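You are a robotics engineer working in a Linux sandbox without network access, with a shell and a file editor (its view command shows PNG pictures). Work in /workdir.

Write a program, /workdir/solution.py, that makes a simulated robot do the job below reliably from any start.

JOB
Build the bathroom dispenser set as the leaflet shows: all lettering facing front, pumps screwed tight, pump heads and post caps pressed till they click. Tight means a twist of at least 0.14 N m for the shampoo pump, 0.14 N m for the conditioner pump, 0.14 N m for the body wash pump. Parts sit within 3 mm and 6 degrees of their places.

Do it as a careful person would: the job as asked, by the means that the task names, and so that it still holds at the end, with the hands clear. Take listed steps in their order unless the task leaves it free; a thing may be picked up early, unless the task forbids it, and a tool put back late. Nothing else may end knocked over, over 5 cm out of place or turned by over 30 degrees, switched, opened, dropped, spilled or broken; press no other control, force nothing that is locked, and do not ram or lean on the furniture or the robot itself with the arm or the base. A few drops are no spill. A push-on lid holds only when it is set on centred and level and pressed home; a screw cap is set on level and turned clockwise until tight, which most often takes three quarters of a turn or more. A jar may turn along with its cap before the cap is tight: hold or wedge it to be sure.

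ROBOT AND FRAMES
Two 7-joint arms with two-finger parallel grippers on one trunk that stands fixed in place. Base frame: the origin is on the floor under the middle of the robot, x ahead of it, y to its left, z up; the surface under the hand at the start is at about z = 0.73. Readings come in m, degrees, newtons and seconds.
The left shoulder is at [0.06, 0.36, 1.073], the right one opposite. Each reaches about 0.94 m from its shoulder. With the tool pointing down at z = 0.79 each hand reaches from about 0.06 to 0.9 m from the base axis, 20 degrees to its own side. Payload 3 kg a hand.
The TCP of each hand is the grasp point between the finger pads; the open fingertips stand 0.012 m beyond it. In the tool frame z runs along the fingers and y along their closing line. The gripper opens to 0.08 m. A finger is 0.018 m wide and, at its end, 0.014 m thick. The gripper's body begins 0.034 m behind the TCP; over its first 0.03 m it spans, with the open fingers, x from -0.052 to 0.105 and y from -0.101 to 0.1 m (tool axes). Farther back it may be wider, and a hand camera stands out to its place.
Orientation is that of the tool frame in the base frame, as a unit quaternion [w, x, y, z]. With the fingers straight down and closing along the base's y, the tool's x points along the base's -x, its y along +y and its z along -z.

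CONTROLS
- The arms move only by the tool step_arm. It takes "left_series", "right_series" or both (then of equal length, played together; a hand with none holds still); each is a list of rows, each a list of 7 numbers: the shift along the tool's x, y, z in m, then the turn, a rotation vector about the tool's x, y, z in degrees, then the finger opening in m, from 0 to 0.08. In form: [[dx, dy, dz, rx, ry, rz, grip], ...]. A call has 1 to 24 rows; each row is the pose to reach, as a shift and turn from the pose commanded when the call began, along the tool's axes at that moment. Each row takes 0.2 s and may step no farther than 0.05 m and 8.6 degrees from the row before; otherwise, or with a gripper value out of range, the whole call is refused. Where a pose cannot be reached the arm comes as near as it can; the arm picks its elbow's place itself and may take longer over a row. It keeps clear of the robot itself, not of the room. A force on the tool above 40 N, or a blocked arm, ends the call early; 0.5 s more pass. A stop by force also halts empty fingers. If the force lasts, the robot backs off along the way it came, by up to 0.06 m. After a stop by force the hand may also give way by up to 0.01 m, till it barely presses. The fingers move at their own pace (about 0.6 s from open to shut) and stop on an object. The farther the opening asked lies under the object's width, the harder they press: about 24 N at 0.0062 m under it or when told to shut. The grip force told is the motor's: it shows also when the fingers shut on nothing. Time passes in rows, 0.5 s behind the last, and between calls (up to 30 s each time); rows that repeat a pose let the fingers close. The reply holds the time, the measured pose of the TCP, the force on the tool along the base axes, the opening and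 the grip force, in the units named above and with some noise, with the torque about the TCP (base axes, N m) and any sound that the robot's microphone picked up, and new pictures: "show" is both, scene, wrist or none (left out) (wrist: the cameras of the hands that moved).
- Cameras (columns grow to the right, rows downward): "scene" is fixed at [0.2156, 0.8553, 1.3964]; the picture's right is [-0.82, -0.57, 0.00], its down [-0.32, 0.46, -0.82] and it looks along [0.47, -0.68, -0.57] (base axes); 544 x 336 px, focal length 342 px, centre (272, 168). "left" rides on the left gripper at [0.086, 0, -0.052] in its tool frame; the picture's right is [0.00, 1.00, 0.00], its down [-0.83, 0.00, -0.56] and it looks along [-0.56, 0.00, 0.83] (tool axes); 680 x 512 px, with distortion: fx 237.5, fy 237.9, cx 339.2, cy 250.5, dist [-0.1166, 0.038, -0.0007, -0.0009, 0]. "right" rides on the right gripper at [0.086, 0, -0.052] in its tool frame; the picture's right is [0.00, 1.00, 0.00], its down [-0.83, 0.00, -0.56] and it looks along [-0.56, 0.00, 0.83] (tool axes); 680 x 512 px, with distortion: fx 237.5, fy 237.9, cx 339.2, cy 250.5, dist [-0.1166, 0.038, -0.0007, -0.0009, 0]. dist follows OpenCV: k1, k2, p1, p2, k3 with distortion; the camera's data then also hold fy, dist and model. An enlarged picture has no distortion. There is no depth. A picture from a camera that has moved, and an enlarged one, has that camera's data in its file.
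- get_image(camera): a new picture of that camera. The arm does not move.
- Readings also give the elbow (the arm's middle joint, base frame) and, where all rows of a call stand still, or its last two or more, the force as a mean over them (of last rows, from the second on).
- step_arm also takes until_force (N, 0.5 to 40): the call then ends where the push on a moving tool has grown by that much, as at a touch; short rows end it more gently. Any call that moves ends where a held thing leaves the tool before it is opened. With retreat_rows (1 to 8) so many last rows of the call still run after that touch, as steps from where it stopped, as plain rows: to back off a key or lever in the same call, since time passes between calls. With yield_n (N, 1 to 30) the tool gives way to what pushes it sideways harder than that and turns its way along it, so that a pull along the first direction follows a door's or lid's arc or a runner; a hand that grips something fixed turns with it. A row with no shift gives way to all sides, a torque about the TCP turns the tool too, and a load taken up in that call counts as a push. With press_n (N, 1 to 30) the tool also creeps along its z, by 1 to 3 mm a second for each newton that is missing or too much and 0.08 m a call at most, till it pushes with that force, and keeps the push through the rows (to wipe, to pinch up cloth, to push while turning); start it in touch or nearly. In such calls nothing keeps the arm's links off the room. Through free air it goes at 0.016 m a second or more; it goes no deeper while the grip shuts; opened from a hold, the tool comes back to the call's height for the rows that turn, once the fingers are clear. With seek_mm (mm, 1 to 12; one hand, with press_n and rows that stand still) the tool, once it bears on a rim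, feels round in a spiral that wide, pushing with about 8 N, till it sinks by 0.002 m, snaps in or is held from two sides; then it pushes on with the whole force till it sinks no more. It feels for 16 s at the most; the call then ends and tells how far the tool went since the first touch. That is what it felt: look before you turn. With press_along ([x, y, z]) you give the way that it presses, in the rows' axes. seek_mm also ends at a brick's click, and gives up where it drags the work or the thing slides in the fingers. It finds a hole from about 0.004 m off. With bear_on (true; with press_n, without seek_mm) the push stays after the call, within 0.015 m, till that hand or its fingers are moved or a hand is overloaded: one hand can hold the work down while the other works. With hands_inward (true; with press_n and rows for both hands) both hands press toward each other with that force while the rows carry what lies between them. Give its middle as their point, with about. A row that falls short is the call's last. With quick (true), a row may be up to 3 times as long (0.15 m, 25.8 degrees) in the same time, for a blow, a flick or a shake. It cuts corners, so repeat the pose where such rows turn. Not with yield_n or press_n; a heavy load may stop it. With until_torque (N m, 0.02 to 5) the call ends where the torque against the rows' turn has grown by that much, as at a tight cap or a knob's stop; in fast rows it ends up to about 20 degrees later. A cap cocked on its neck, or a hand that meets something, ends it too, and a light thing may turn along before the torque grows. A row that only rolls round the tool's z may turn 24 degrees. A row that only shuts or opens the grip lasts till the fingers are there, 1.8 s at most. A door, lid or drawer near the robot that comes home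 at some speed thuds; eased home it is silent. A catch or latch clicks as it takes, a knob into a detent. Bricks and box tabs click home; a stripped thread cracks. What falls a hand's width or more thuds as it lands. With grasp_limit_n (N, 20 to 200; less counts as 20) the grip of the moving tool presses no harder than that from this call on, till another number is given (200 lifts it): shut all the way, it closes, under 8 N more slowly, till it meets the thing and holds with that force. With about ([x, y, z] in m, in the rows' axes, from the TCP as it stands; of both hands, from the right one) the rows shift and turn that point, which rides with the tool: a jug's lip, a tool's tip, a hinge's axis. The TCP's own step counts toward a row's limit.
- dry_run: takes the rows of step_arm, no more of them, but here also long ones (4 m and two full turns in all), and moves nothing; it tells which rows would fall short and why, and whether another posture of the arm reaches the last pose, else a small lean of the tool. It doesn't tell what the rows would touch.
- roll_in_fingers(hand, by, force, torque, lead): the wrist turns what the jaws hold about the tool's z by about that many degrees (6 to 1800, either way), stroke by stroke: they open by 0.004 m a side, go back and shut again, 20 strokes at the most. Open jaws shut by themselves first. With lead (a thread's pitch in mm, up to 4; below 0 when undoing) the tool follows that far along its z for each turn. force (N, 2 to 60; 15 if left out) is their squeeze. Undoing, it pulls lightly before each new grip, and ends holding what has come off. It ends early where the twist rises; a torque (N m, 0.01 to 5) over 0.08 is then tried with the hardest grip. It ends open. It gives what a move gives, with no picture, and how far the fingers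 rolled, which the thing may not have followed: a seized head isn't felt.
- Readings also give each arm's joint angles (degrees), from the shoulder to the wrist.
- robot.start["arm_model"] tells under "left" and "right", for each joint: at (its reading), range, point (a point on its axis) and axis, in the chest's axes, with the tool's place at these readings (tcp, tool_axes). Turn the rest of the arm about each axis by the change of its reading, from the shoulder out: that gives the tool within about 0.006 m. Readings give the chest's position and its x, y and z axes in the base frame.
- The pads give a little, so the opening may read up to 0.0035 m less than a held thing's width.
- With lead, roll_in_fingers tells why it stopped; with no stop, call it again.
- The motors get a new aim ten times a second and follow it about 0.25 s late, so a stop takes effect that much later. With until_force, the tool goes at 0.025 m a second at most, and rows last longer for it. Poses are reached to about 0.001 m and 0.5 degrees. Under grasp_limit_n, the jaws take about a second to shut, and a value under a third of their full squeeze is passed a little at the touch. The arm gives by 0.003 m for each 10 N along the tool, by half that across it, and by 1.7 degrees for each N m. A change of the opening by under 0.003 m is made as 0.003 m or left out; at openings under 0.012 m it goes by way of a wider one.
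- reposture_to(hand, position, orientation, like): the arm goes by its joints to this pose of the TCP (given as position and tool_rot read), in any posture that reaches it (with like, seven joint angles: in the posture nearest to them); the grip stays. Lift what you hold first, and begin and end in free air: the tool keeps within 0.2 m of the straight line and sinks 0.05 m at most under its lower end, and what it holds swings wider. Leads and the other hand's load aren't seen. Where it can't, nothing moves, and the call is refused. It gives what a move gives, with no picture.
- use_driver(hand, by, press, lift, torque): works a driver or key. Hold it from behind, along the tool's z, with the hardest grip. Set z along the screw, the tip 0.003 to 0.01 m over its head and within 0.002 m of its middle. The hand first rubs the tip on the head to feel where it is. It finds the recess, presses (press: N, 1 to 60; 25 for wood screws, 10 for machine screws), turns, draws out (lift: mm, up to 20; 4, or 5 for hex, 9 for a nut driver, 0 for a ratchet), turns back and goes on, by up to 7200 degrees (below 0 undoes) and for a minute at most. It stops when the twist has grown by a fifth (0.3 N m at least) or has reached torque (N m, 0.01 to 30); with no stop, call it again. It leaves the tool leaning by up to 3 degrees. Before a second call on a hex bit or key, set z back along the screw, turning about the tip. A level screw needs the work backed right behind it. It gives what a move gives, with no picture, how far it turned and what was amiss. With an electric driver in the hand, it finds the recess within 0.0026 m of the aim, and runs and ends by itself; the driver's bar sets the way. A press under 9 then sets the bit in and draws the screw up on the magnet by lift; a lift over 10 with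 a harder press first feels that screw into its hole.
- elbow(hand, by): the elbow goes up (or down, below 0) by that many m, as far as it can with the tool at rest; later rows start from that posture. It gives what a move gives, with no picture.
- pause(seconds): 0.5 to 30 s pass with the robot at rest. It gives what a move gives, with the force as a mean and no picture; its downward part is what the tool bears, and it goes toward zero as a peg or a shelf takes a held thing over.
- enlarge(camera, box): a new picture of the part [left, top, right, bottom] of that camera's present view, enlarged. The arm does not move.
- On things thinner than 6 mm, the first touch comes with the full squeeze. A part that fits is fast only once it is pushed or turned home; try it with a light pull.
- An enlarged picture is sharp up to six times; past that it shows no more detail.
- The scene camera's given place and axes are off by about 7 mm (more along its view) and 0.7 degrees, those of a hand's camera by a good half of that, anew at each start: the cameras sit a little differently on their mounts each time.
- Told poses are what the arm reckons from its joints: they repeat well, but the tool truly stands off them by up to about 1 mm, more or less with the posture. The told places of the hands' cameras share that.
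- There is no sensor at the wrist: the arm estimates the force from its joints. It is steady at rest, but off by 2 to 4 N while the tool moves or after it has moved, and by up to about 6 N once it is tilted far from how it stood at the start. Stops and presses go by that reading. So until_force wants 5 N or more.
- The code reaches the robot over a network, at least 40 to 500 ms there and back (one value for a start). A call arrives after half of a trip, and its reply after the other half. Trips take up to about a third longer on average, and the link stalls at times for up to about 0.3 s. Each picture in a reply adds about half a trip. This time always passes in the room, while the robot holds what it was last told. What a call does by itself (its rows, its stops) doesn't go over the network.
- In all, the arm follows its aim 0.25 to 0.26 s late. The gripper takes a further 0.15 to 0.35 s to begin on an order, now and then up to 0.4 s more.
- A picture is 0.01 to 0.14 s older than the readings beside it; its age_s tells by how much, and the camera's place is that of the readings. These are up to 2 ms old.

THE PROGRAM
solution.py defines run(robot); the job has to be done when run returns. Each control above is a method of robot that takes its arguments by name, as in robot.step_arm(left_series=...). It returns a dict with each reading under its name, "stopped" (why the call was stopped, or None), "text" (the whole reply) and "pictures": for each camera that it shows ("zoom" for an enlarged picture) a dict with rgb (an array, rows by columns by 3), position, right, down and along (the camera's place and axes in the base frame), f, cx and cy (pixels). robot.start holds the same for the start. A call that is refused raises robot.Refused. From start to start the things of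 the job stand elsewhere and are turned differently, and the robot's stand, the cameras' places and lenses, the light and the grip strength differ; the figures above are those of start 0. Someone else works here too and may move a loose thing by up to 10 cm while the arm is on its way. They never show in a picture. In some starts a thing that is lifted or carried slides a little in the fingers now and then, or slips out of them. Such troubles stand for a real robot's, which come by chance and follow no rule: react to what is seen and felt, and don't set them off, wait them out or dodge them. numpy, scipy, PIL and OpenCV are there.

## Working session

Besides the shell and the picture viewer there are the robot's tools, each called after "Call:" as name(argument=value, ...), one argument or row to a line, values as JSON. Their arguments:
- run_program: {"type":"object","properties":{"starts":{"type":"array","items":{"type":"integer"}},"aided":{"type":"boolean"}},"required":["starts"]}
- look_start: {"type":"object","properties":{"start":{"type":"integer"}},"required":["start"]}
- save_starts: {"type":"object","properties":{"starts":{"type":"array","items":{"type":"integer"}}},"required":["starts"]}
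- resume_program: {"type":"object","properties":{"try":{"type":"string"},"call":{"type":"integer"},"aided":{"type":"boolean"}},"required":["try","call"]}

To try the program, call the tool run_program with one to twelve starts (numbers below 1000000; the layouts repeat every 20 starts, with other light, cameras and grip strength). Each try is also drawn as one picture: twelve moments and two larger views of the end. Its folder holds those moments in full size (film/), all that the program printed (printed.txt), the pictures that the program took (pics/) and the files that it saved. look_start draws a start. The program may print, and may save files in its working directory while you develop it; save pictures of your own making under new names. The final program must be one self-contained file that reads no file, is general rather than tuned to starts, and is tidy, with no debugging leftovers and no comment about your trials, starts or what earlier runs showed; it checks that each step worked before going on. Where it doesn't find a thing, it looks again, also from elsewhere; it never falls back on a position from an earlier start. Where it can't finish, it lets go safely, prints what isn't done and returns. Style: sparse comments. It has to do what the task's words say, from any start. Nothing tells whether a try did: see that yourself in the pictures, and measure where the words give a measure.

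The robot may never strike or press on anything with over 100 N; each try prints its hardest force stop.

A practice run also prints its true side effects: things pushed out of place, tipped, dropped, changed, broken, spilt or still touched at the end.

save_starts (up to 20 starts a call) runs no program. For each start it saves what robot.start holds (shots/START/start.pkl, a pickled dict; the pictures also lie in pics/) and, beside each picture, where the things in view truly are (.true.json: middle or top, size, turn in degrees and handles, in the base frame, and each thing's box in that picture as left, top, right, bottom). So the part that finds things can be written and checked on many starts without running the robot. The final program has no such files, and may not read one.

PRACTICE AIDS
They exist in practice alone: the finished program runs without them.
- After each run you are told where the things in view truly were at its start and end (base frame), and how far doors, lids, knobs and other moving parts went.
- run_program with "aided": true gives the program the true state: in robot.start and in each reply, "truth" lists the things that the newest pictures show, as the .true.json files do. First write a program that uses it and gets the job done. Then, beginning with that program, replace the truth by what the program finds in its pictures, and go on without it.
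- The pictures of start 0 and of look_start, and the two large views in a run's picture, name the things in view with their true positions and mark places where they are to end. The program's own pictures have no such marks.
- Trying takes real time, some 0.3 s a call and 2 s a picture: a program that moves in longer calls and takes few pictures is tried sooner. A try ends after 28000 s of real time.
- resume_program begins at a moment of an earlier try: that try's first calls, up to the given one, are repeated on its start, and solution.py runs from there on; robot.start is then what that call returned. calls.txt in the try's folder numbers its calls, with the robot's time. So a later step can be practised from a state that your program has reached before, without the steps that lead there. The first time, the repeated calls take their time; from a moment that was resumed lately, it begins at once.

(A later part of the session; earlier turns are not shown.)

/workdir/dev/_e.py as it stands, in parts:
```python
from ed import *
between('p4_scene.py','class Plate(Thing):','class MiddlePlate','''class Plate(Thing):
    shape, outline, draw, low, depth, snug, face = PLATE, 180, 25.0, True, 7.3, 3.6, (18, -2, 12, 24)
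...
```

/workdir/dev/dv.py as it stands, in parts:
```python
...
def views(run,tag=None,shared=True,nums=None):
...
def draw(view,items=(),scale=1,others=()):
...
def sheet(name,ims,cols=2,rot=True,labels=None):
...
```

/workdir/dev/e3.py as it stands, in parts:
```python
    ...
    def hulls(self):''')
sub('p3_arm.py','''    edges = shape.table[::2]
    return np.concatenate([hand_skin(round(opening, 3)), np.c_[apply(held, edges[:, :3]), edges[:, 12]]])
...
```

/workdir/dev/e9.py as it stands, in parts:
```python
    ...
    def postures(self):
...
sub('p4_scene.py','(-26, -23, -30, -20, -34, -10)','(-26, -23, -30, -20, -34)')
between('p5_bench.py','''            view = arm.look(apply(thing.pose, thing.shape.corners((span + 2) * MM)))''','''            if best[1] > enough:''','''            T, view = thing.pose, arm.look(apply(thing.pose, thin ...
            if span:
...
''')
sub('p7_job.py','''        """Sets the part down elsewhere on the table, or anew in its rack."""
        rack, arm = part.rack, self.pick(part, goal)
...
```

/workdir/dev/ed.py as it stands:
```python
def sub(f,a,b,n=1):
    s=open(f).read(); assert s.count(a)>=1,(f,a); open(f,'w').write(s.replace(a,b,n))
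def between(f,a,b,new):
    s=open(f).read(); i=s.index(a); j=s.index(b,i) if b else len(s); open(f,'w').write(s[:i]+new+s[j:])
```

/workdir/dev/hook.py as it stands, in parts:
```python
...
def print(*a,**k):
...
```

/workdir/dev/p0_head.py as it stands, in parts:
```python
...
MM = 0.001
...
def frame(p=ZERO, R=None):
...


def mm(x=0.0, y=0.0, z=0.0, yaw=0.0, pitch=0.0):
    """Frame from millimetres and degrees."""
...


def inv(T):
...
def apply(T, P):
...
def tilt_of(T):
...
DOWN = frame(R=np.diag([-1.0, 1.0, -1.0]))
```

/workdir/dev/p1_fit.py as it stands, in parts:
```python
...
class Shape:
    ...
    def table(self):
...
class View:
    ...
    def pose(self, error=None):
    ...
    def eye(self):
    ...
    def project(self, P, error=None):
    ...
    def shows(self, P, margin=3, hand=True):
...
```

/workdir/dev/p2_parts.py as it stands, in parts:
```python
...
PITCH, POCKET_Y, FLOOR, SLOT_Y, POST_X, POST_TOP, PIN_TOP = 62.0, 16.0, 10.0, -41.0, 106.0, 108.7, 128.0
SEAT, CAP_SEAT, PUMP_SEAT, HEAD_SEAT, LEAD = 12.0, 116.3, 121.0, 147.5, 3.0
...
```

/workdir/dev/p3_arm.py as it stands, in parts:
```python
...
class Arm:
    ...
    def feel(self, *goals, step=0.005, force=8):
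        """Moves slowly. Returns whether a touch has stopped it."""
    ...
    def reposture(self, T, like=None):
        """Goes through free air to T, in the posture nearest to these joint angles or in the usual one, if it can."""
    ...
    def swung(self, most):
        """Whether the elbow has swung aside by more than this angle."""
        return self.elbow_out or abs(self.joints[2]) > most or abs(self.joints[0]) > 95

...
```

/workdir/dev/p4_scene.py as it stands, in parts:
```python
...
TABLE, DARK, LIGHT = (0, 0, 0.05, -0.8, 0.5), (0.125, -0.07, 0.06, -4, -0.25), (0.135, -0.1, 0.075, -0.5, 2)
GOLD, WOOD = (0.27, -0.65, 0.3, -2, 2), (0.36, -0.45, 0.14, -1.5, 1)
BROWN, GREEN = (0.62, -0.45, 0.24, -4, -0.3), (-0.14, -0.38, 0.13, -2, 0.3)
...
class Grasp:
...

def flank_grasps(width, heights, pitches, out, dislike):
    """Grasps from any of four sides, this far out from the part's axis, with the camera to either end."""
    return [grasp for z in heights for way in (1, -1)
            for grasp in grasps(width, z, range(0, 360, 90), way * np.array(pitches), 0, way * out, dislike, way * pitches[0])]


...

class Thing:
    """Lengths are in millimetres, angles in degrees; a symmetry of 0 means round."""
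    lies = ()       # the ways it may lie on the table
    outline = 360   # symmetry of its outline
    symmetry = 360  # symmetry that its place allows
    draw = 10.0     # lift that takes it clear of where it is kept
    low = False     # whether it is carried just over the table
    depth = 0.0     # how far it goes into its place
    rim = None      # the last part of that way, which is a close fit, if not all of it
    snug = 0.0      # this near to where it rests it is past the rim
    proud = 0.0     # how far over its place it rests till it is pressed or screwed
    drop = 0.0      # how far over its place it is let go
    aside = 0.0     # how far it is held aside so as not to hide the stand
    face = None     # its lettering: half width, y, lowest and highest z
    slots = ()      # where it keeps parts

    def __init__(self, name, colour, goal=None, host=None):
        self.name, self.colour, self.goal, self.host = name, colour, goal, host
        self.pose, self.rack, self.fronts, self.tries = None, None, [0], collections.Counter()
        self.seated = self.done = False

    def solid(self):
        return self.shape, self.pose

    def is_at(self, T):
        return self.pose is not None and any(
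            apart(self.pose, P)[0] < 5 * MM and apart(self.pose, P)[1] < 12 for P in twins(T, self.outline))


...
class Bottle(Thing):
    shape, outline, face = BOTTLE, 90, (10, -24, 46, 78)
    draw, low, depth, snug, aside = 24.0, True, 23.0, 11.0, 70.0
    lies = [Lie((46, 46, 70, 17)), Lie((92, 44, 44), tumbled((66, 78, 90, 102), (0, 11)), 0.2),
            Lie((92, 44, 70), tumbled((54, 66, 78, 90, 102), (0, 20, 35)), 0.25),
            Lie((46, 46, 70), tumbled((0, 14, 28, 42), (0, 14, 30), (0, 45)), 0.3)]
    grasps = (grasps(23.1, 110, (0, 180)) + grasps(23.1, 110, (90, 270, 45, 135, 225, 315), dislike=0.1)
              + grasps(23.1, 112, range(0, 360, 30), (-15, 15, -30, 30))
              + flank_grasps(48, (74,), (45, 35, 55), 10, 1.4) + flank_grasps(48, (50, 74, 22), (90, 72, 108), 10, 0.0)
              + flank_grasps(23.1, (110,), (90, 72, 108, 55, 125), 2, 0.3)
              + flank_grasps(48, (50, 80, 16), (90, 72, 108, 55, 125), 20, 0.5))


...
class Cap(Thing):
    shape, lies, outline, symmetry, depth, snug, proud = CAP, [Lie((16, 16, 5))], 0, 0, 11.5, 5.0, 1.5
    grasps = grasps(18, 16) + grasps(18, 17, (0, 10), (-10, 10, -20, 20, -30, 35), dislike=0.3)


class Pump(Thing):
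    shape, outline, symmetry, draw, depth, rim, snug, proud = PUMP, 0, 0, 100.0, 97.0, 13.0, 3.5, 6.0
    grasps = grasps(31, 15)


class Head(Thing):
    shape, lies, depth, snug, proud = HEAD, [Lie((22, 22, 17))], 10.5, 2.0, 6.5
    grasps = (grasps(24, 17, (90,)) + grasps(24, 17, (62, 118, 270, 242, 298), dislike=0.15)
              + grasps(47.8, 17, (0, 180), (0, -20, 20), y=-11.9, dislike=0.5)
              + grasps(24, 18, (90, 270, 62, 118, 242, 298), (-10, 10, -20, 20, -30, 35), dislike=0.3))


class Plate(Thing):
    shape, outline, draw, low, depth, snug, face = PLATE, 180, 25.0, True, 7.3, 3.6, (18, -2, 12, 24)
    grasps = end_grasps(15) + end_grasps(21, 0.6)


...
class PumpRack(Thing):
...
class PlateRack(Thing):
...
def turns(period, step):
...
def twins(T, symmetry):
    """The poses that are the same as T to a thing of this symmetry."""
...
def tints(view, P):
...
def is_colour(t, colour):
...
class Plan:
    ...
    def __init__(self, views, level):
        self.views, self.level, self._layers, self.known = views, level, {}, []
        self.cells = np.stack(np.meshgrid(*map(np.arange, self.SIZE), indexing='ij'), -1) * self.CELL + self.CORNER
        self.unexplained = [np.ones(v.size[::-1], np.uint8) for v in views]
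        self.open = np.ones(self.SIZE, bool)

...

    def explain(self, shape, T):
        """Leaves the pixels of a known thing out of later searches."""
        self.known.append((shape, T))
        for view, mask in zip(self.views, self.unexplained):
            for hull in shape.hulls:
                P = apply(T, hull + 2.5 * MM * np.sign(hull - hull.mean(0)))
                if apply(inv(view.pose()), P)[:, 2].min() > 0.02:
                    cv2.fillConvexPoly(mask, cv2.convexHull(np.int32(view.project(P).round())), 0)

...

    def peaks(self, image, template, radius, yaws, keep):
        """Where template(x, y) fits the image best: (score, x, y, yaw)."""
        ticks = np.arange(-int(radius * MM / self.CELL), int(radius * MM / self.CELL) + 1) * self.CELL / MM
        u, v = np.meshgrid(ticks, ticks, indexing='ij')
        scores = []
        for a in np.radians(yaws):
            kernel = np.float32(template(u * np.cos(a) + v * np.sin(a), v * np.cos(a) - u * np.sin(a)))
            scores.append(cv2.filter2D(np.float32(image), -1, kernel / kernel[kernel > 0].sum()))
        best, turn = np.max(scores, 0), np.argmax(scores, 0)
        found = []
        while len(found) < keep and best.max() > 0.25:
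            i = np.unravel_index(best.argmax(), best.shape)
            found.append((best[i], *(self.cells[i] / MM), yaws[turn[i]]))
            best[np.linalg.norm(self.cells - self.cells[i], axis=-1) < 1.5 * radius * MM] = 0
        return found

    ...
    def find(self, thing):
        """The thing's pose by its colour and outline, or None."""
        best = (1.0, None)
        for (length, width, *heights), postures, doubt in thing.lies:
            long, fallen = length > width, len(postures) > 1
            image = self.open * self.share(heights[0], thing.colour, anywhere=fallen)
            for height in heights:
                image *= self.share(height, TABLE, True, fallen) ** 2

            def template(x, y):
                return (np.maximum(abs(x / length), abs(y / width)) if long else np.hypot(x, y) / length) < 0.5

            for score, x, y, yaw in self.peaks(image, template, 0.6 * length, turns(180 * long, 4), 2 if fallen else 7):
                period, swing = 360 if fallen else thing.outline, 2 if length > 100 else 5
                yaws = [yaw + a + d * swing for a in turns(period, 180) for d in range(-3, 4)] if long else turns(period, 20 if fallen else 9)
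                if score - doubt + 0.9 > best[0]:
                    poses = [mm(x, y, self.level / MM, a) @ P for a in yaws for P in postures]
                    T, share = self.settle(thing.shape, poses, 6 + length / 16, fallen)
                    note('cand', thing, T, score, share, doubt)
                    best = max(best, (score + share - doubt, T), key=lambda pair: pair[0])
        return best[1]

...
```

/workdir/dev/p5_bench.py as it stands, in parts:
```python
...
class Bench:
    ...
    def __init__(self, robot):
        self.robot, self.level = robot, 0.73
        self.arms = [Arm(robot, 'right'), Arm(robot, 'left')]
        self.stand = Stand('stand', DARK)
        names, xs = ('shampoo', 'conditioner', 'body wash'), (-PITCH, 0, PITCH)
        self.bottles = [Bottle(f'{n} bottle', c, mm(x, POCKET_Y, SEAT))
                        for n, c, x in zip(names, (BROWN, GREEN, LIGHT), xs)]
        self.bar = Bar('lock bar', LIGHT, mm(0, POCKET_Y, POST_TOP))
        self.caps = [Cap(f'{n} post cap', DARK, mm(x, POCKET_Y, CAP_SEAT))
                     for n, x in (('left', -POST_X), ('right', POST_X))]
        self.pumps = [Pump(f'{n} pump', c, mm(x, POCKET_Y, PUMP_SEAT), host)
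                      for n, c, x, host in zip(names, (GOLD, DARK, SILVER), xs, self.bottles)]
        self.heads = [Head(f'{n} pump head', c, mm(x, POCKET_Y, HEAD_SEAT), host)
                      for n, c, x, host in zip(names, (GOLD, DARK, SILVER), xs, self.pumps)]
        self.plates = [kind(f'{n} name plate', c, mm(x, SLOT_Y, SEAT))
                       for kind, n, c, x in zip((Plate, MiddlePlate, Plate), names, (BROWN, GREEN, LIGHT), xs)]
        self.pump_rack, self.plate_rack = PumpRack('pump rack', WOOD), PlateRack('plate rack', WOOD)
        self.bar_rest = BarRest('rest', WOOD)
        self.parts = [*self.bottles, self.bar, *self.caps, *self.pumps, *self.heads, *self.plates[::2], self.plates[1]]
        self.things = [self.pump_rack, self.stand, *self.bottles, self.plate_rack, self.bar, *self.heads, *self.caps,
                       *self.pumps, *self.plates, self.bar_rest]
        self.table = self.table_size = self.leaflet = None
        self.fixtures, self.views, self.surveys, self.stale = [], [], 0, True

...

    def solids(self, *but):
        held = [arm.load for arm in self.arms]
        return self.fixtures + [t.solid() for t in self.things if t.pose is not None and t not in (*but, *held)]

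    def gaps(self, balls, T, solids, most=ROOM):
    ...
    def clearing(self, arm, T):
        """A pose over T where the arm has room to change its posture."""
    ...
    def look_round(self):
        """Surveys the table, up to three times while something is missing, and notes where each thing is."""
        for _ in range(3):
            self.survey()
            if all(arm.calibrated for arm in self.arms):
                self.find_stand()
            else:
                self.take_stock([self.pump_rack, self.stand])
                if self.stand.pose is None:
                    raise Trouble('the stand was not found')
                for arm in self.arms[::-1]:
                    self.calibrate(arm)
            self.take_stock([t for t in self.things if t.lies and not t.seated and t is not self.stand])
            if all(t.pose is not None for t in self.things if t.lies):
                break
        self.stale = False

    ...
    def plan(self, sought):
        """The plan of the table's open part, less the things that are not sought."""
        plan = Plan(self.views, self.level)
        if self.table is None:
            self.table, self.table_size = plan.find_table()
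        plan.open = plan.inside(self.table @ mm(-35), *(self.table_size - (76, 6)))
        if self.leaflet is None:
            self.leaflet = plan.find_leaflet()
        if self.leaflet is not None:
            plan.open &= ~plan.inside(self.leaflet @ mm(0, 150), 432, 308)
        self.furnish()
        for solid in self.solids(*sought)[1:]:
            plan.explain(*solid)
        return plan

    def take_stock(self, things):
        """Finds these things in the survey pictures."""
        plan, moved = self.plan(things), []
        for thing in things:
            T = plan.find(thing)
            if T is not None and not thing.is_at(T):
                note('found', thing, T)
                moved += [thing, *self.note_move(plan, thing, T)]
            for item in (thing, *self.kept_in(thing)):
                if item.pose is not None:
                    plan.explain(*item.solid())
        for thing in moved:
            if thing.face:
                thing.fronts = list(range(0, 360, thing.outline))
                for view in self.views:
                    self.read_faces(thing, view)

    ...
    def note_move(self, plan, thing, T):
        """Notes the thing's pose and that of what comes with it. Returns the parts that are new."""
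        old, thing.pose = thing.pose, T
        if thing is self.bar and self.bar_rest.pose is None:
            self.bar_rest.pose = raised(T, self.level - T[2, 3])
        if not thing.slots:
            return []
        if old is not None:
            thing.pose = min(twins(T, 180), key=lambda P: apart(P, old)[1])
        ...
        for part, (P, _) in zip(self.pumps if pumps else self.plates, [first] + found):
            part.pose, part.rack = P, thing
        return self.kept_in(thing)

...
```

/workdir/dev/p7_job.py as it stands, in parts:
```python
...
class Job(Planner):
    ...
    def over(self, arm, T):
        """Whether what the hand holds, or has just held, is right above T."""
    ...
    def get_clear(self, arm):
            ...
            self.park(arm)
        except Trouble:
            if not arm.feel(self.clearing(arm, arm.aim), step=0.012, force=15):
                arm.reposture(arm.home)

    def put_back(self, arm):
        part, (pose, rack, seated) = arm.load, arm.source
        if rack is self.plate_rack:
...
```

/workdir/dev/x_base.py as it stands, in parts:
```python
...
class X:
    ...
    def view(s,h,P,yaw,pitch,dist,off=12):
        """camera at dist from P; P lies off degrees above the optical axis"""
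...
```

```bash
cd /workdir/runs; for r in 044_start22 044_start28 044_start39; do echo == $r; tail -12 $r/log.txt | cut -c1-420; done; ls 044_start22 | head -20; tail -5 044_start22/calls.txt | cut -c1-600
```

```text
== 044_start22
  #253 v61 t611 c119 pick body wash name plate (515.0 513.4 734.4 y-97.5 t0.0) left 0.000 (-0.0 -5.3 25.8 y-90.0 t154.0) 13 
      #255 reposture_to {} stopped: None {}
  #257 v61 t626 c120 felt   0.1 left [ 0.8 -0.7  0.8] 
  #258 v62 t626 c120 sight body wash name plate (517.0 513.0 734.6 y-97.6 t0.0) 0.852  | err 2.0 0.0 0.6 y0.4 truetilt 0
  #259 v62 t630 c120 felt   0.3 left [0.6 0.2 0.5] 
  #260 v62 t632 c120 gripped   49.300 27.800 
DROP body wash name plate 26 46 (508.2 94.3 834.7 y-99.8 t0.0)
      #263 step_arm {} stopped: None {'heard': 'thud'}
      #265 step_arm {} stopped: None {'left hand out of reach, approached as far as the arm can': 'row 8 (row 8: joint 5, 6 at its end (1 is at the shoulder); short by 0.037 m and 5.0 degrees)'}
Trouble the left arm fell short by 127 mm and 17 degrees
      #266 step_arm {} stopped: None {'left hand out of reach, approached as far as the arm can': 'row 1 (row 1: joint 5, 6 at its end (1 is at the shoulder); short by 0.005 m and 1.0 degrees)'}
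      #267 step_arm {'until_force': 15} stopped: None {'left hand out of reach, approached as far as the arm can': 'row 1 (row 1: joint 5, 6 at its end (1 is at the shoulder); short by 0.011 m and 0.0 degrees)'}
== 044_start28
  #212 v48 t500 c107 face conditioner name plate (488.6 127.7 734.3 y-93.6 t0.0) 0.094 1883.822 
  #212 v48 t500 c107 pick conditioner name plate (488.6 127.7 734.3 y-93.6 t0.0) left 0.000 (-0.0 -5.3 35.2 y-90.0 t154.0) 75 
  #214 v48 t511 c107 felt   0.4 left [-2.4  0.2  0.4] 
  #215 v49 t511 c107 sight conditioner name plate (488.4 127.7 733.8 y-94.6 t0.0) 0.900  | err -0.6 -0.3 -0.2 y0.4 truetilt 0
  #216 v49 t515 c107 felt   0.4 left [-2.   1.2 -1.8] 
  #217 v49 t517 c107 gripped   48.800 33.900 
DROP conditioner name plate 6 15 (562.4 34.6 761.6 y-140.0 t0.0)
  #220 v49 t523 c108 pick shampoo pump head (670.9 -445.9 730.3 y-66.6 t0.0) right 0.000 (0.0 0.0 17.0 y-90.0 t180.0) -14 
      #221 step_arm {} stopped: None {'left hand out of reach, approached as far as the arm can': 'row 4 (row 4: joint 6, 7 at its end (1 is at the shoulder); short by 0.04 m and 1.0 degrees)'}
Trouble the left arm fell short by 424 mm and 48 degrees
      #222 step_arm {} stopped: None {'left hand out of reach, approached as far as the arm can': 'row 2 (row 2: joint 6, 7 at its end (1 is at the shoulder); short by 0.027 m and 1.0 degrees)'}
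      #223 step_arm {'until_force': 15} stopped: None {'left hand out of reach, approached as far as the arm can': 'row 2 (row 2: joint 6, 7 at its end (1 is at the shoulder); short by 0.012 m and 1.0 degrees)'}
== 044_start39
  #161 v39 t408 c57 face shampoo name plate (522.5 322.5 734.1 y-101.1 t0.0) 0.178 3275.902 
  #161 v39 t408 c58 pick shampoo name plate (522.5 322.5 734.1 y-101.1 t0.0) left 0.200 (-0.0 -4.7 26.0 y-90.0 t157.0) 37 
  #163 v39 t419 c58 felt   0.4 left [-0.4  1.   1.7] 
  #164 v40 t419 c58 sight shampoo name plate (522.5 322.4 733.7 y-101.2 t0.0) 0.927  | err 0.5 0.4 -0.3 y-0.2 truetilt 0
  #165 v40 t423 c58 felt   0.2 left [-0.5 -0.1  1.2] 
  #166 v40 t426 c58 gripped   49.300 27.700 
DROP shampoo name plate 14 29 (521.6 126.2 835.3 y-86.3 t0.0)
      #169 step_arm {} stopped: None {'heard': 'thud'}
      #171 step_arm {} stopped: None {'left hand out of reach, approached as far as the arm can': 'row 7 (row 7: joint 5, 6 at its end (1 is at the shoulder); short by 0.032 m and 4.0 degrees)'}
Trouble the left arm fell short by 162 mm and 21 degrees
      #172 step_arm {} stopped: None {'left hand out of reach, approached as far as the arm can': 'row 1 (row 1: joint 5, 6 at its end (1 is at the shoulder); short by 0.006 m and 0.0 degrees)'}
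      #173 step_arm {'until_force': 15} stopped: None {'left hand out of reach, approached as far as the arm can': 'row 1 (row 1: joint 5, 6 at its end (1 is at the shoulder); short by 0.006 m and 0.0 degrees)'}
calls.txt
film
film.png
hold_22.pkl
hold_27.pkl
hold_43.pkl
hold_47.pkl
hold_51.pkl
hold_56.pkl
log.txt
pics
printed.txt
solution.py
state_115.pkl
state_149.pkl
state_210.pkl
state_238.pkl
state_60.pkl
state_86.pkl
v001.pkl
263 641.7 s step_arm
264 643.3 s step_arm
265 646.5 s step_arm
266 647.5 s step_arm
267 648.3 s step_arm
```

```bash
cd /workdir/dev; cat > t72.py <<'E'
from dv import *
for run in ('044_start22','044_start28','044_start39'):
    fs=sorted(glob.glob(f'/workdir/runs/{run}/v*.pkl'))[-4:]
    for f in fs:
        d=pickle.load(open(f,'rb')); print(run,f[-8:],d['side'],d['call'],np.round(d['tcp'],3),d['joints'])
E
python3 t72.py; tail -30 /workdir/runs/044_start22/printed.txt | cut -c1-200
```

```text
044_start22 v059.pkl left 241 [0.46  0.458 0.844] [  7.9   5.2 -20.6 154.2   5.2  20.9 -47.7]
044_start22 v060.pkl left 244 [0.481 0.436 0.811] [  36.4   19.4  -36.6  146.2  112.1   14.1 -113.9]
044_start22 v061.pkl left 253 [0.466 0.526 0.844] [  97.   -16.  -124.2  147.7  -31.    26.7  -14.9]
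044_start22 v062.pkl left 258 [0.486 0.517 0.81 ] [  -0.2   18.   -13.9  142.2  108.8   13.8 -126.6]
044_start28 v046.pkl left 196 [0.466 0.328 0.843] [-78.8  26.2  74.5 151.  -52.4  32.8  -3.4]
044_start28 v047.pkl left 201 [0.479 0.293 0.812] [ -30.2   19.    26.2  144.8 -110.8    4.6   98.7]
044_start28 v048.pkl left 212 [0.463 0.173 0.844] [ 43.    9.5 -17.  148.    7.4  23.2 -40.5]
044_start28 v049.pkl left 215 [0.459 0.129 0.819] [ 85.7  31.  -58.8 151.4 -46.2 -17.4  80.3]
044_start39 v037.pkl left 157 [0.623 0.032 0.905] [ 13.9  30.1  18.1 103.5 -12.1  48.3 -45.1]
044_start39 v038.pkl left 160 [0.484 0.359 0.844] [ -5.8   6.6   5.6 151.8  -1.5  21.6 -43.7]
044_start39 v039.pkl left 161 [0.484 0.359 0.844] [ -5.8   6.6   5.6 151.8  -1.5  21.6 -43.7]
044_start39 v040.pkl left 164 [0.497 0.328 0.811] [  19.7   18.9   -6.1  138.8  129.9    1.  -126.3]
  File "solution.py", line 1198, in park
    self.move(arm, arm.home)
    ~~~~~~~~~^^^^^^^^^^^^^^^
  File "solution.py", line 1176, in move
    return arm.go(*vias, step=step)
           ~~~~~~^^^^^^^^^^^^^^^^^^
  File "solution.py", line 676, in go
    stopped = self.play(self.path(goals, step))
  File "solution.py", line 664, in play
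    raise Trouble(f'the {self.side} arm fell short by {off / MM:.0f} mm and {turn:.0f} degrees')
<run_path>.Trouble: the left arm fell short by 328 mm and 34 degrees

During handling of the above exception, another exception occurred:

Traceback (most recent call last):
  File "solution.py", line 2170, in run
    J.get_clear(a)
    ~~~~~~~~~~~^^^
  File "solution.py", line 1988, in get_clear
    if not arm.feel(self.clearing(arm, arm.aim), step=0.012, force=15):
           ~~~~~~~~^^^^^^^^^^^^^^^^^^^^^^^^^^^^^^^^^^^^^^^^^^^^^^^^^^^
  File "solution.py", line 686, in feel
    stopped = self.play(self.path(goals, step, eased=False), until_force=force)
  File "solution.py", line 664, in play
    raise Trouble(f'the {self.side} arm fell short by {off / MM:.0f} mm and {turn:.0f} degrees')
<run_path>.Trouble: the left arm fell short by 46 mm and 0 degrees
```

View /workdir/runs/044_start22/film.png

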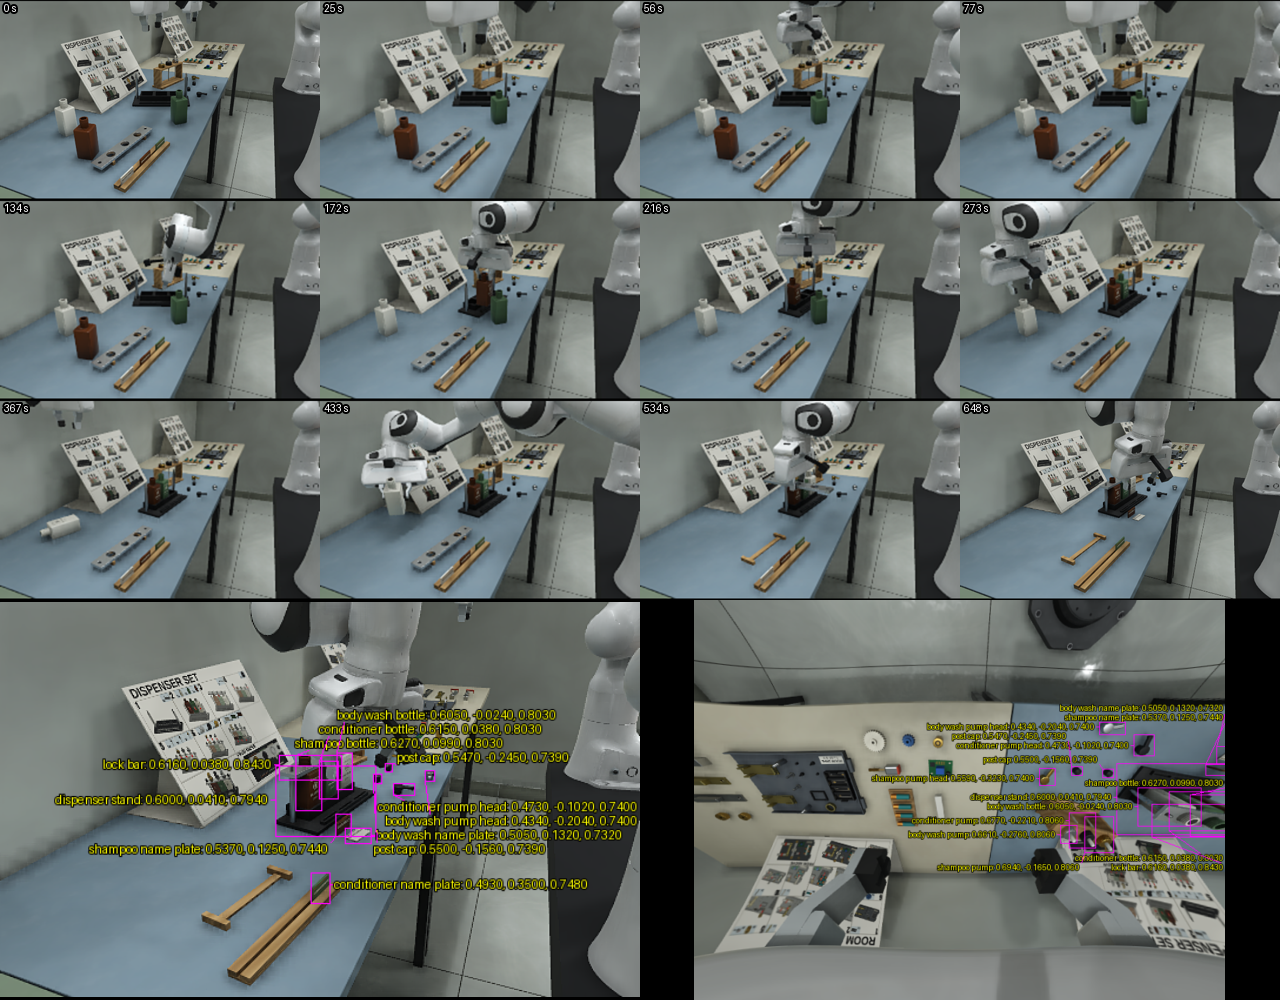

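```bash
cd /workdir/dev; ./snap.sh >/dev/null 2>&1; python3 - <<'E'
from ed import *
sub('p3_arm.py','''        """Whether the elbow has swung aside by more than this angle."""
        return self.elbow_out or abs(self.joints[2]) > most or abs(self.joints[0]) > 95''','''        """Whether the elbow has swung aside by more than this angle, or the wrist has turned over."""
        return self.elbow_out or abs(self.joints[2]) > most or abs(self.joints[[0, 4]]).max() > 95''')
sub('p7_job.py','''        except Trouble:
            if not arm.feel(self.clearing(arm, arm.aim), step=0.012, force=15):
                arm.reposture(arm.home)
''','''        except Trouble:
            with contextlib.suppress(Trouble):
                if arm.feel(self.clearing(arm, arm.aim), step=0.012, force=15):
                    return
            arm.reposture(arm.home)
''')
E
cat > t73.py <<'E'
from dv import *
ims=[]
for run,nums in (('044_start22',[60,62]),('044_start28',[47,49]),('044_start39',[40])):
    for v in views(glob.glob(f'/workdir/runs/{run}')[0],nums=nums,shared=False): ims.append(draw(v,scale=.7))
sheet('a',ims,3)
E
python3 t73.py
```

```text
(no output)
```

View /workdir/pics/a.png

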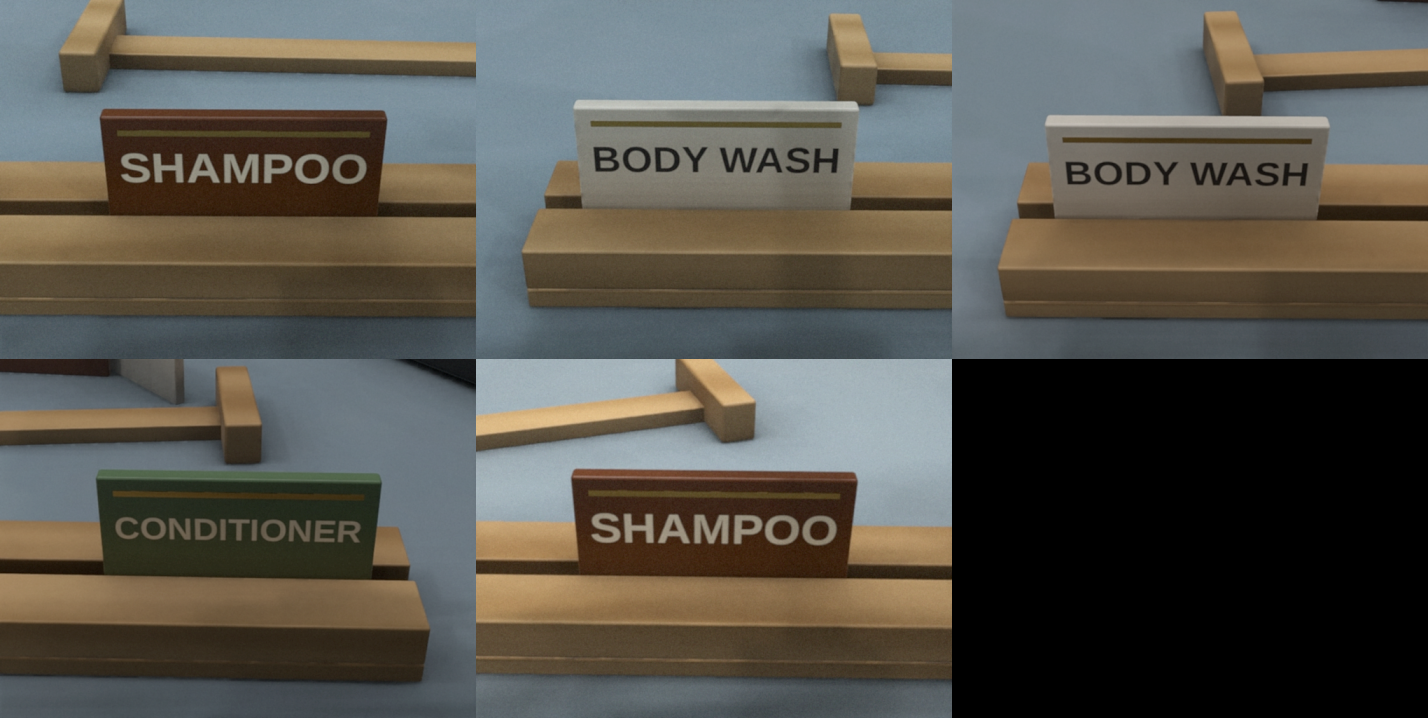

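```bash
cd /workdir/dev; python3 - <<'E'
from ed import *
f='p4_scene.py'
between(f,'def flank_grasps','class Thing:','''def flank_grasps(width, heights, pitches, out, dislike, yaws=(0, 90, 180, 270), y=0.0):
    """Grasps from the sides, this far out from the part's axis, with the camera to either end."""
    return [grasp for z in heights for way in (1, -1)
            for grasp in grasps(width, z, yaws, way * np.array(pitches), y, way * out, dislike, way * pitches[0])]


def end_grasps(tips, dislike=0.0):
    """Grasps of a plate by its ends, from the front or else the rear, with the fingertips at this height on it."""
    return [Grasp(dislike + abs(pitch + 26) / 15 + (yaw < 0), mm(0, 0, tips, yaw, pitch) @ mm(z=12) @ DOWN, 50 * MM)
            for yaw in (90, -90) for pitch in (-26, -23, -30, -20, -34)]


def rescue_grasps(width, radius, low, high, yaws=(0,), y=0.0, pitches=(43, 70, 90, 110, 133, 137)):
    """Grasps of a part that lies with its axis at radius over the table, the fingers just clear of that.
    Those that lean most hold it near an end, at low or high on it, and can give it a quarter turn."""
    found = []
    for pitch in pitches:
        reach = 12 * abs(np.sin(np.radians(pitch))) + 9 * abs(np.cos(np.radians(pitch)))
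        found += flank_grasps(width, [np.interp(pitch, (43, 137), (high, low))], (pitch,), max(0, reach + 0.6 - radius),
                              abs(pitch - 90) / 200, yaws, y)
    return found


# A way to lie: length, width and heights of a level area of the thing's colour,
# the poses that it may have from under the middle of that area, and the doubt that it lies so.
Lie = collections.namedtuple('Lie', 'patch poses doubt', defaults=([np.eye(4)], 0.0))


def lying(height, z, pitch=90.0, roll=0.0):
    """Pose of a leaning part whose axis, at z on it, is this high over the origin."""
    return mm(z=height, pitch=pitch) @ mm(z=-z, yaw=roll)


def tumbled(pitches, gaps, rolls=(0,)):
    """Poses of a bottle that leans by these angles, its lowest edge by these gaps over the table."""
    return [lying(gap + 5.5 + 18.5 * np.sin(np.radians(pitch)) + 42.5 * abs(np.cos(np.radians(pitch))), 48, pitch, roll)
            for pitch in pitches for gap in gaps for roll in rolls]


def propped(heights, pitches):
    """Poses of a plate that leans by these angles, its middle at these heights."""
    return [mm(yaw=90) @ lying(height, 14, pitch, -90) for height in heights for pitch in pitches]


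''')
sub(f,'''    lies = ()       # the ways it may lie on the table
''','''    lies = []       # the ways it may lie on the table
    falls = []      # more of them, after a try at it has failed
    rests = []      # the postures that it keeps on the bare table
    rescues = []    # its grasps when it has fallen over
''')
sub(f,'''    def __init__(self, name, colour, goal=None, host=None):
        self.name, self.colour, self.goal, self.host = name, colour, goal, host
        self.pose, self.rack, self.fronts, self.tries = None, None, [0], collections.Counter()
        self.seated = self.done = False
''','''    def __init__(self, name, colour, goal=None, host=None, rack=None):
        self.name, self.colour, self.goal, self.host, self.rack = name, colour, goal, host, rack
        self.pose, self.fronts, self.tries = None, [frame()], collections.Counter()
        self.seated = self.done = False

    def loose(self):
        return bool(self.lies or self.falls) and not self.rack and not self.seated

    def likenesses(self):
        """The turns that change nothing but where its lettering is."""
        return twins(frame(), self.outline)
''')
sub(f,'''    grasps = (grasps(23.1, 110, (0, 180)) +''','''    rests = [frame(), *tumbled([90], [0], (0, 90, 180, 270))]
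    grasps = (grasps(23.1, 110, (0, 180)) +''')
sub(f,'''(-10, 10, -20, 20, -30, 35), dislike=0.3)


class Pump''','''(-10, 10, -20, 20, -30, 35), dislike=0.3)
    rests, rescues = [frame(), lying(9, 9), lying(10, 9, 180)], rescue_grasps(18, 9, 3.5, 16)
    falls = [Lie((16, 16, 5), [T], 0.03) for T in rests[1:]]


class Pump''')
sub(f,'''    grasps = grasps(31, 15)
''','''    grasps = grasps(31, 15)
    rests, rescues = [lying(15.7, 8), lying(16.9, 8, 81.1)], rescue_grasps(31, 15.7, 4, 12, pitches=(43, 70, 90, 110))
    falls = [Lie((22, 22, 16), [T]) for T in rests]
''')
sub(f,'''(-10, 10, -20, 20, -30, 35), dislike=0.3))

''','''(-10, 10, -20, 20, -30, 35), dislike=0.3))
    rests = [frame(), lying(12, 14, 90, 13), lying(12, 14, 90, 167), lying(6.4, 14, 180)]
    rescues = rescue_grasps(47.8, 9.3, 5, 17.6, (13, -13, 167, -167), -11.9)
    falls = [Lie((18, 18, 10), [T], 0.03) for T in rests[1:]]

''')
sub(f,'''True, 7.3, 3.6, (18, -2, 12, 24)
    grasps = end_grasps(15) + end_grasps(21, 0.6)
''','''True, 7.3, 3.6, (18, -2, 13, 25)
    grasps = end_grasps(15) + end_grasps(21, 0.6)
    rests = propped([14], [0]) + propped([2], [90, -90]) + propped([14], [180])
    rescues = rescue_grasps(50, 2, 2.4, 25.6, (90, 270)) + [
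        Grasp(grasp.dislike + 0.2, lying(14, 14) @ grasp.pose, 28 * MM)
        for grasp in rescue_grasps(28, 2, 14, 14, (90, 270), pitches=(70, 90))]
    lies = [Lie((46, 6, 14))]
    falls = [Lie((48, 26, 4), rests[1:2]), Lie((46, 8, 28), propped((19, 25, 31), (-24, -12, 0, 12, 24)), 0.15),
             Lie((46, 20, 16), propped((8, 14, 20), (45, 68, 90)), 0.2)]

    def likenesses(self):
        return twins(frame(), 180) + ([] if self.rack else twins(lying(14, 14, 180), 180))
''')
between(f,'    def explain(self, shape, T):','    def peaks(','''    def explain(self, thing):
        """Leaves the pixels of a known thing out of later searches."""
        self.known.append(thing.solid())
        for view, *masks in zip(self.views, self.covered[None], self.covered[thing.colour]):
            for hull in thing.shape.hulls:
                P = apply(thing.pose, hull + 2.5 * MM * np.sign(hull - hull.mean(0)))
                for mask in masks if apply(inv(view.pose()), P)[:, 2].min() > 0.02 else ():
                    cv2.fillConvexPoly(mask, cv2.convexHull(np.int32(view.project(P).round())), 1)

    def share(self, height, colour, other=False, beside=None):
        """For each cell, the share of the views that show the colour (or any other) at this height over it.
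        The known things are left out, or only those of the colour beside."""
        if height not in self._layers:
            P = np.c_[self.cells.reshape(-1, 2), np.full(np.prod(self.SIZE), self.level + height * MM)]
            seen = [(v, np.int32(np.nonzero(v.shows(P, hand=False))[0])) for v in self.views]
            self._layers[height] = [(i, np.int16(v.project(P[i]).round()), np.float32(tints(v, P[i]))) for v, i in seen]
        votes, count = np.zeros((2, np.prod(self.SIZE)), np.float32)
        for (i, uv, t), mask in zip(self._layers[height], self.covered[beside]):
            free = 1 - mask[uv[:, 1], uv[:, 0]]
            votes[i] += free * (is_colour(t, colour) != other)
            count[i] += free
        return (votes / np.maximum(count, 1.2)).reshape(self.SIZE)

''')
sub(f,'''        self.unexplained = [np.ones(v.size[::-1], np.uint8) for v in views]
''','''        self.covered = collections.defaultdict(lambda: [np.zeros(v.size[::-1], np.uint8) for v in views])
''')
between(f,'        for (length, width, *heights), postures, doubt in thing.lies:','                if score - doubt + 0.9','''        for (length, width, *heights), postures, doubt in thing.lies + thing.falls * bool(thing.tries or not thing.lies):
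            long, fallen = length > width, len(postures) > 1
            beside = thing.colour if fallen else None
            image = self.open * self.share(heights[0], thing.colour, False, beside)
            for height in heights:
                image *= self.share(height, TABLE, True, beside) ** 2

            def template(x, y):
                return (np.maximum(abs(x / length), abs(y / width)) if long else np.hypot(x, y) / length) < 0.5

            for score, x, y, yaw in self.peaks(image, template, 0.6 * length, turns(180 * long, 4), 2 if fallen else 7):
                period, swing = 360 if fallen or tilt_of(postures[0]) > 5 else thing.outline, 2 if length > 100 else 5
                yaws = [yaw + a + d * swing for a in turns(period, 180) for d in range(-3, 4)] if long else turns(period, 20 if fallen else 9)
''')

f='p5_bench.py'
sub(f,'''        self.pumps = [Pump(f'{n} pump', c, mm(x, POCKET_Y, PUMP_SEAT), host)''','''        self.pump_rack, self.plate_rack = PumpRack('pump rack', WOOD), PlateRack('plate rack', WOOD)
        self.pumps = [Pump(f'{n} pump', c, mm(x, POCKET_Y, PUMP_SEAT), host, self.pump_rack)''')
sub(f,'''c, mm(x, SLOT_Y, SEAT))''','''c, mm(x, SLOT_Y, SEAT), None, self.plate_rack)''')
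sub(f,'''(BROWN, GREEN, LIGHT), xs)]
        self.pump_rack, self.plate_rack = PumpRack('pump rack', WOOD), PlateRack('plate rack', WOOD)
''','''(BROWN, GREEN, LIGHT), xs)]
''')
sub(f,'''    def solids(self, *but):
        held = [arm.load for arm in self.arms]
        return self.fixtures + [t.solid() for t in self.things if t.pose is not None and t not in (*but, *held)]
''','''    def standing(self, *but):
        held = [arm.load for arm in self.arms]
        return [t for t in self.things if t.pose is not None and t not in (*but, *held)]

    def solids(self, *but):
        return self.fixtures + [t.solid() for t in self.standing(*but)]

    def fallen(self, part):
        if not (part.rests and part.loose()) or part.pose is None:
            return False
        return tilt_of(part.pose) > 5 or part.pose[2, 3] > self.level + 4 * MM
''')
sub(f,'''            self.take_stock([t for t in self.things if t.lies and not t.seated and t is not self.stand])
            if all(t.pose is not None for t in self.things if t.lies):''','''            self.take_stock([t for t in self.things if t.loose() and t is not self.stand])
            if all(t.pose is not None for t in self.things if t.loose()):''')
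sub(f,'''        for solid in self.solids(*sought)[1:]:
            plan.explain(*solid)
''','''        for thing in (self.leaflet_thing(), *self.standing(*sought)):
            plan.explain(thing)
''')
sub(f,'plan.explain(*item.solid())','plan.explain(item)')
sub(f,'thing.fronts = list(range(0, 360, thing.outline))','thing.fronts = thing.likenesses()')
sub(f,'''            part.pose, part.rack = P, thing
''','''            part.pose = P
''')
E
grep -n "leaflet" p5_bench.py p6_plan.py p7_job.py | head -30
```

```text
p5_bench.py:32:        self.table = self.table_size = self.leaflet = None
p5_bench.py:208:        if self.leaflet is None:
p5_bench.py:209:            self.leaflet = plan.find_leaflet()
p5_bench.py:210:        if self.leaflet is not None:
p5_bench.py:211:            plan.open &= ~plan.inside(self.leaflet @ mm(0, 150), 432, 308)
p5_bench.py:213:        for thing in (self.leaflet_thing(), *self.standing(*sought)):
p5_bench.py:235:        """The table's top, which runs on into its neighbours, the wall behind it and the leaflet."""
p5_bench.py:240:        if self.leaflet is not None:
p5_bench.py:241:            self.fixtures.append((LEAFLET, self.leaflet @ LEAFLET_LEAN))
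p6_plan.py:95:        if self.leaflet is not None:
p6_plan.py:96:            foot = apply(self.leaflet, np.arange(-0.21, 0.211, 0.01)[:, None] * EX)
```

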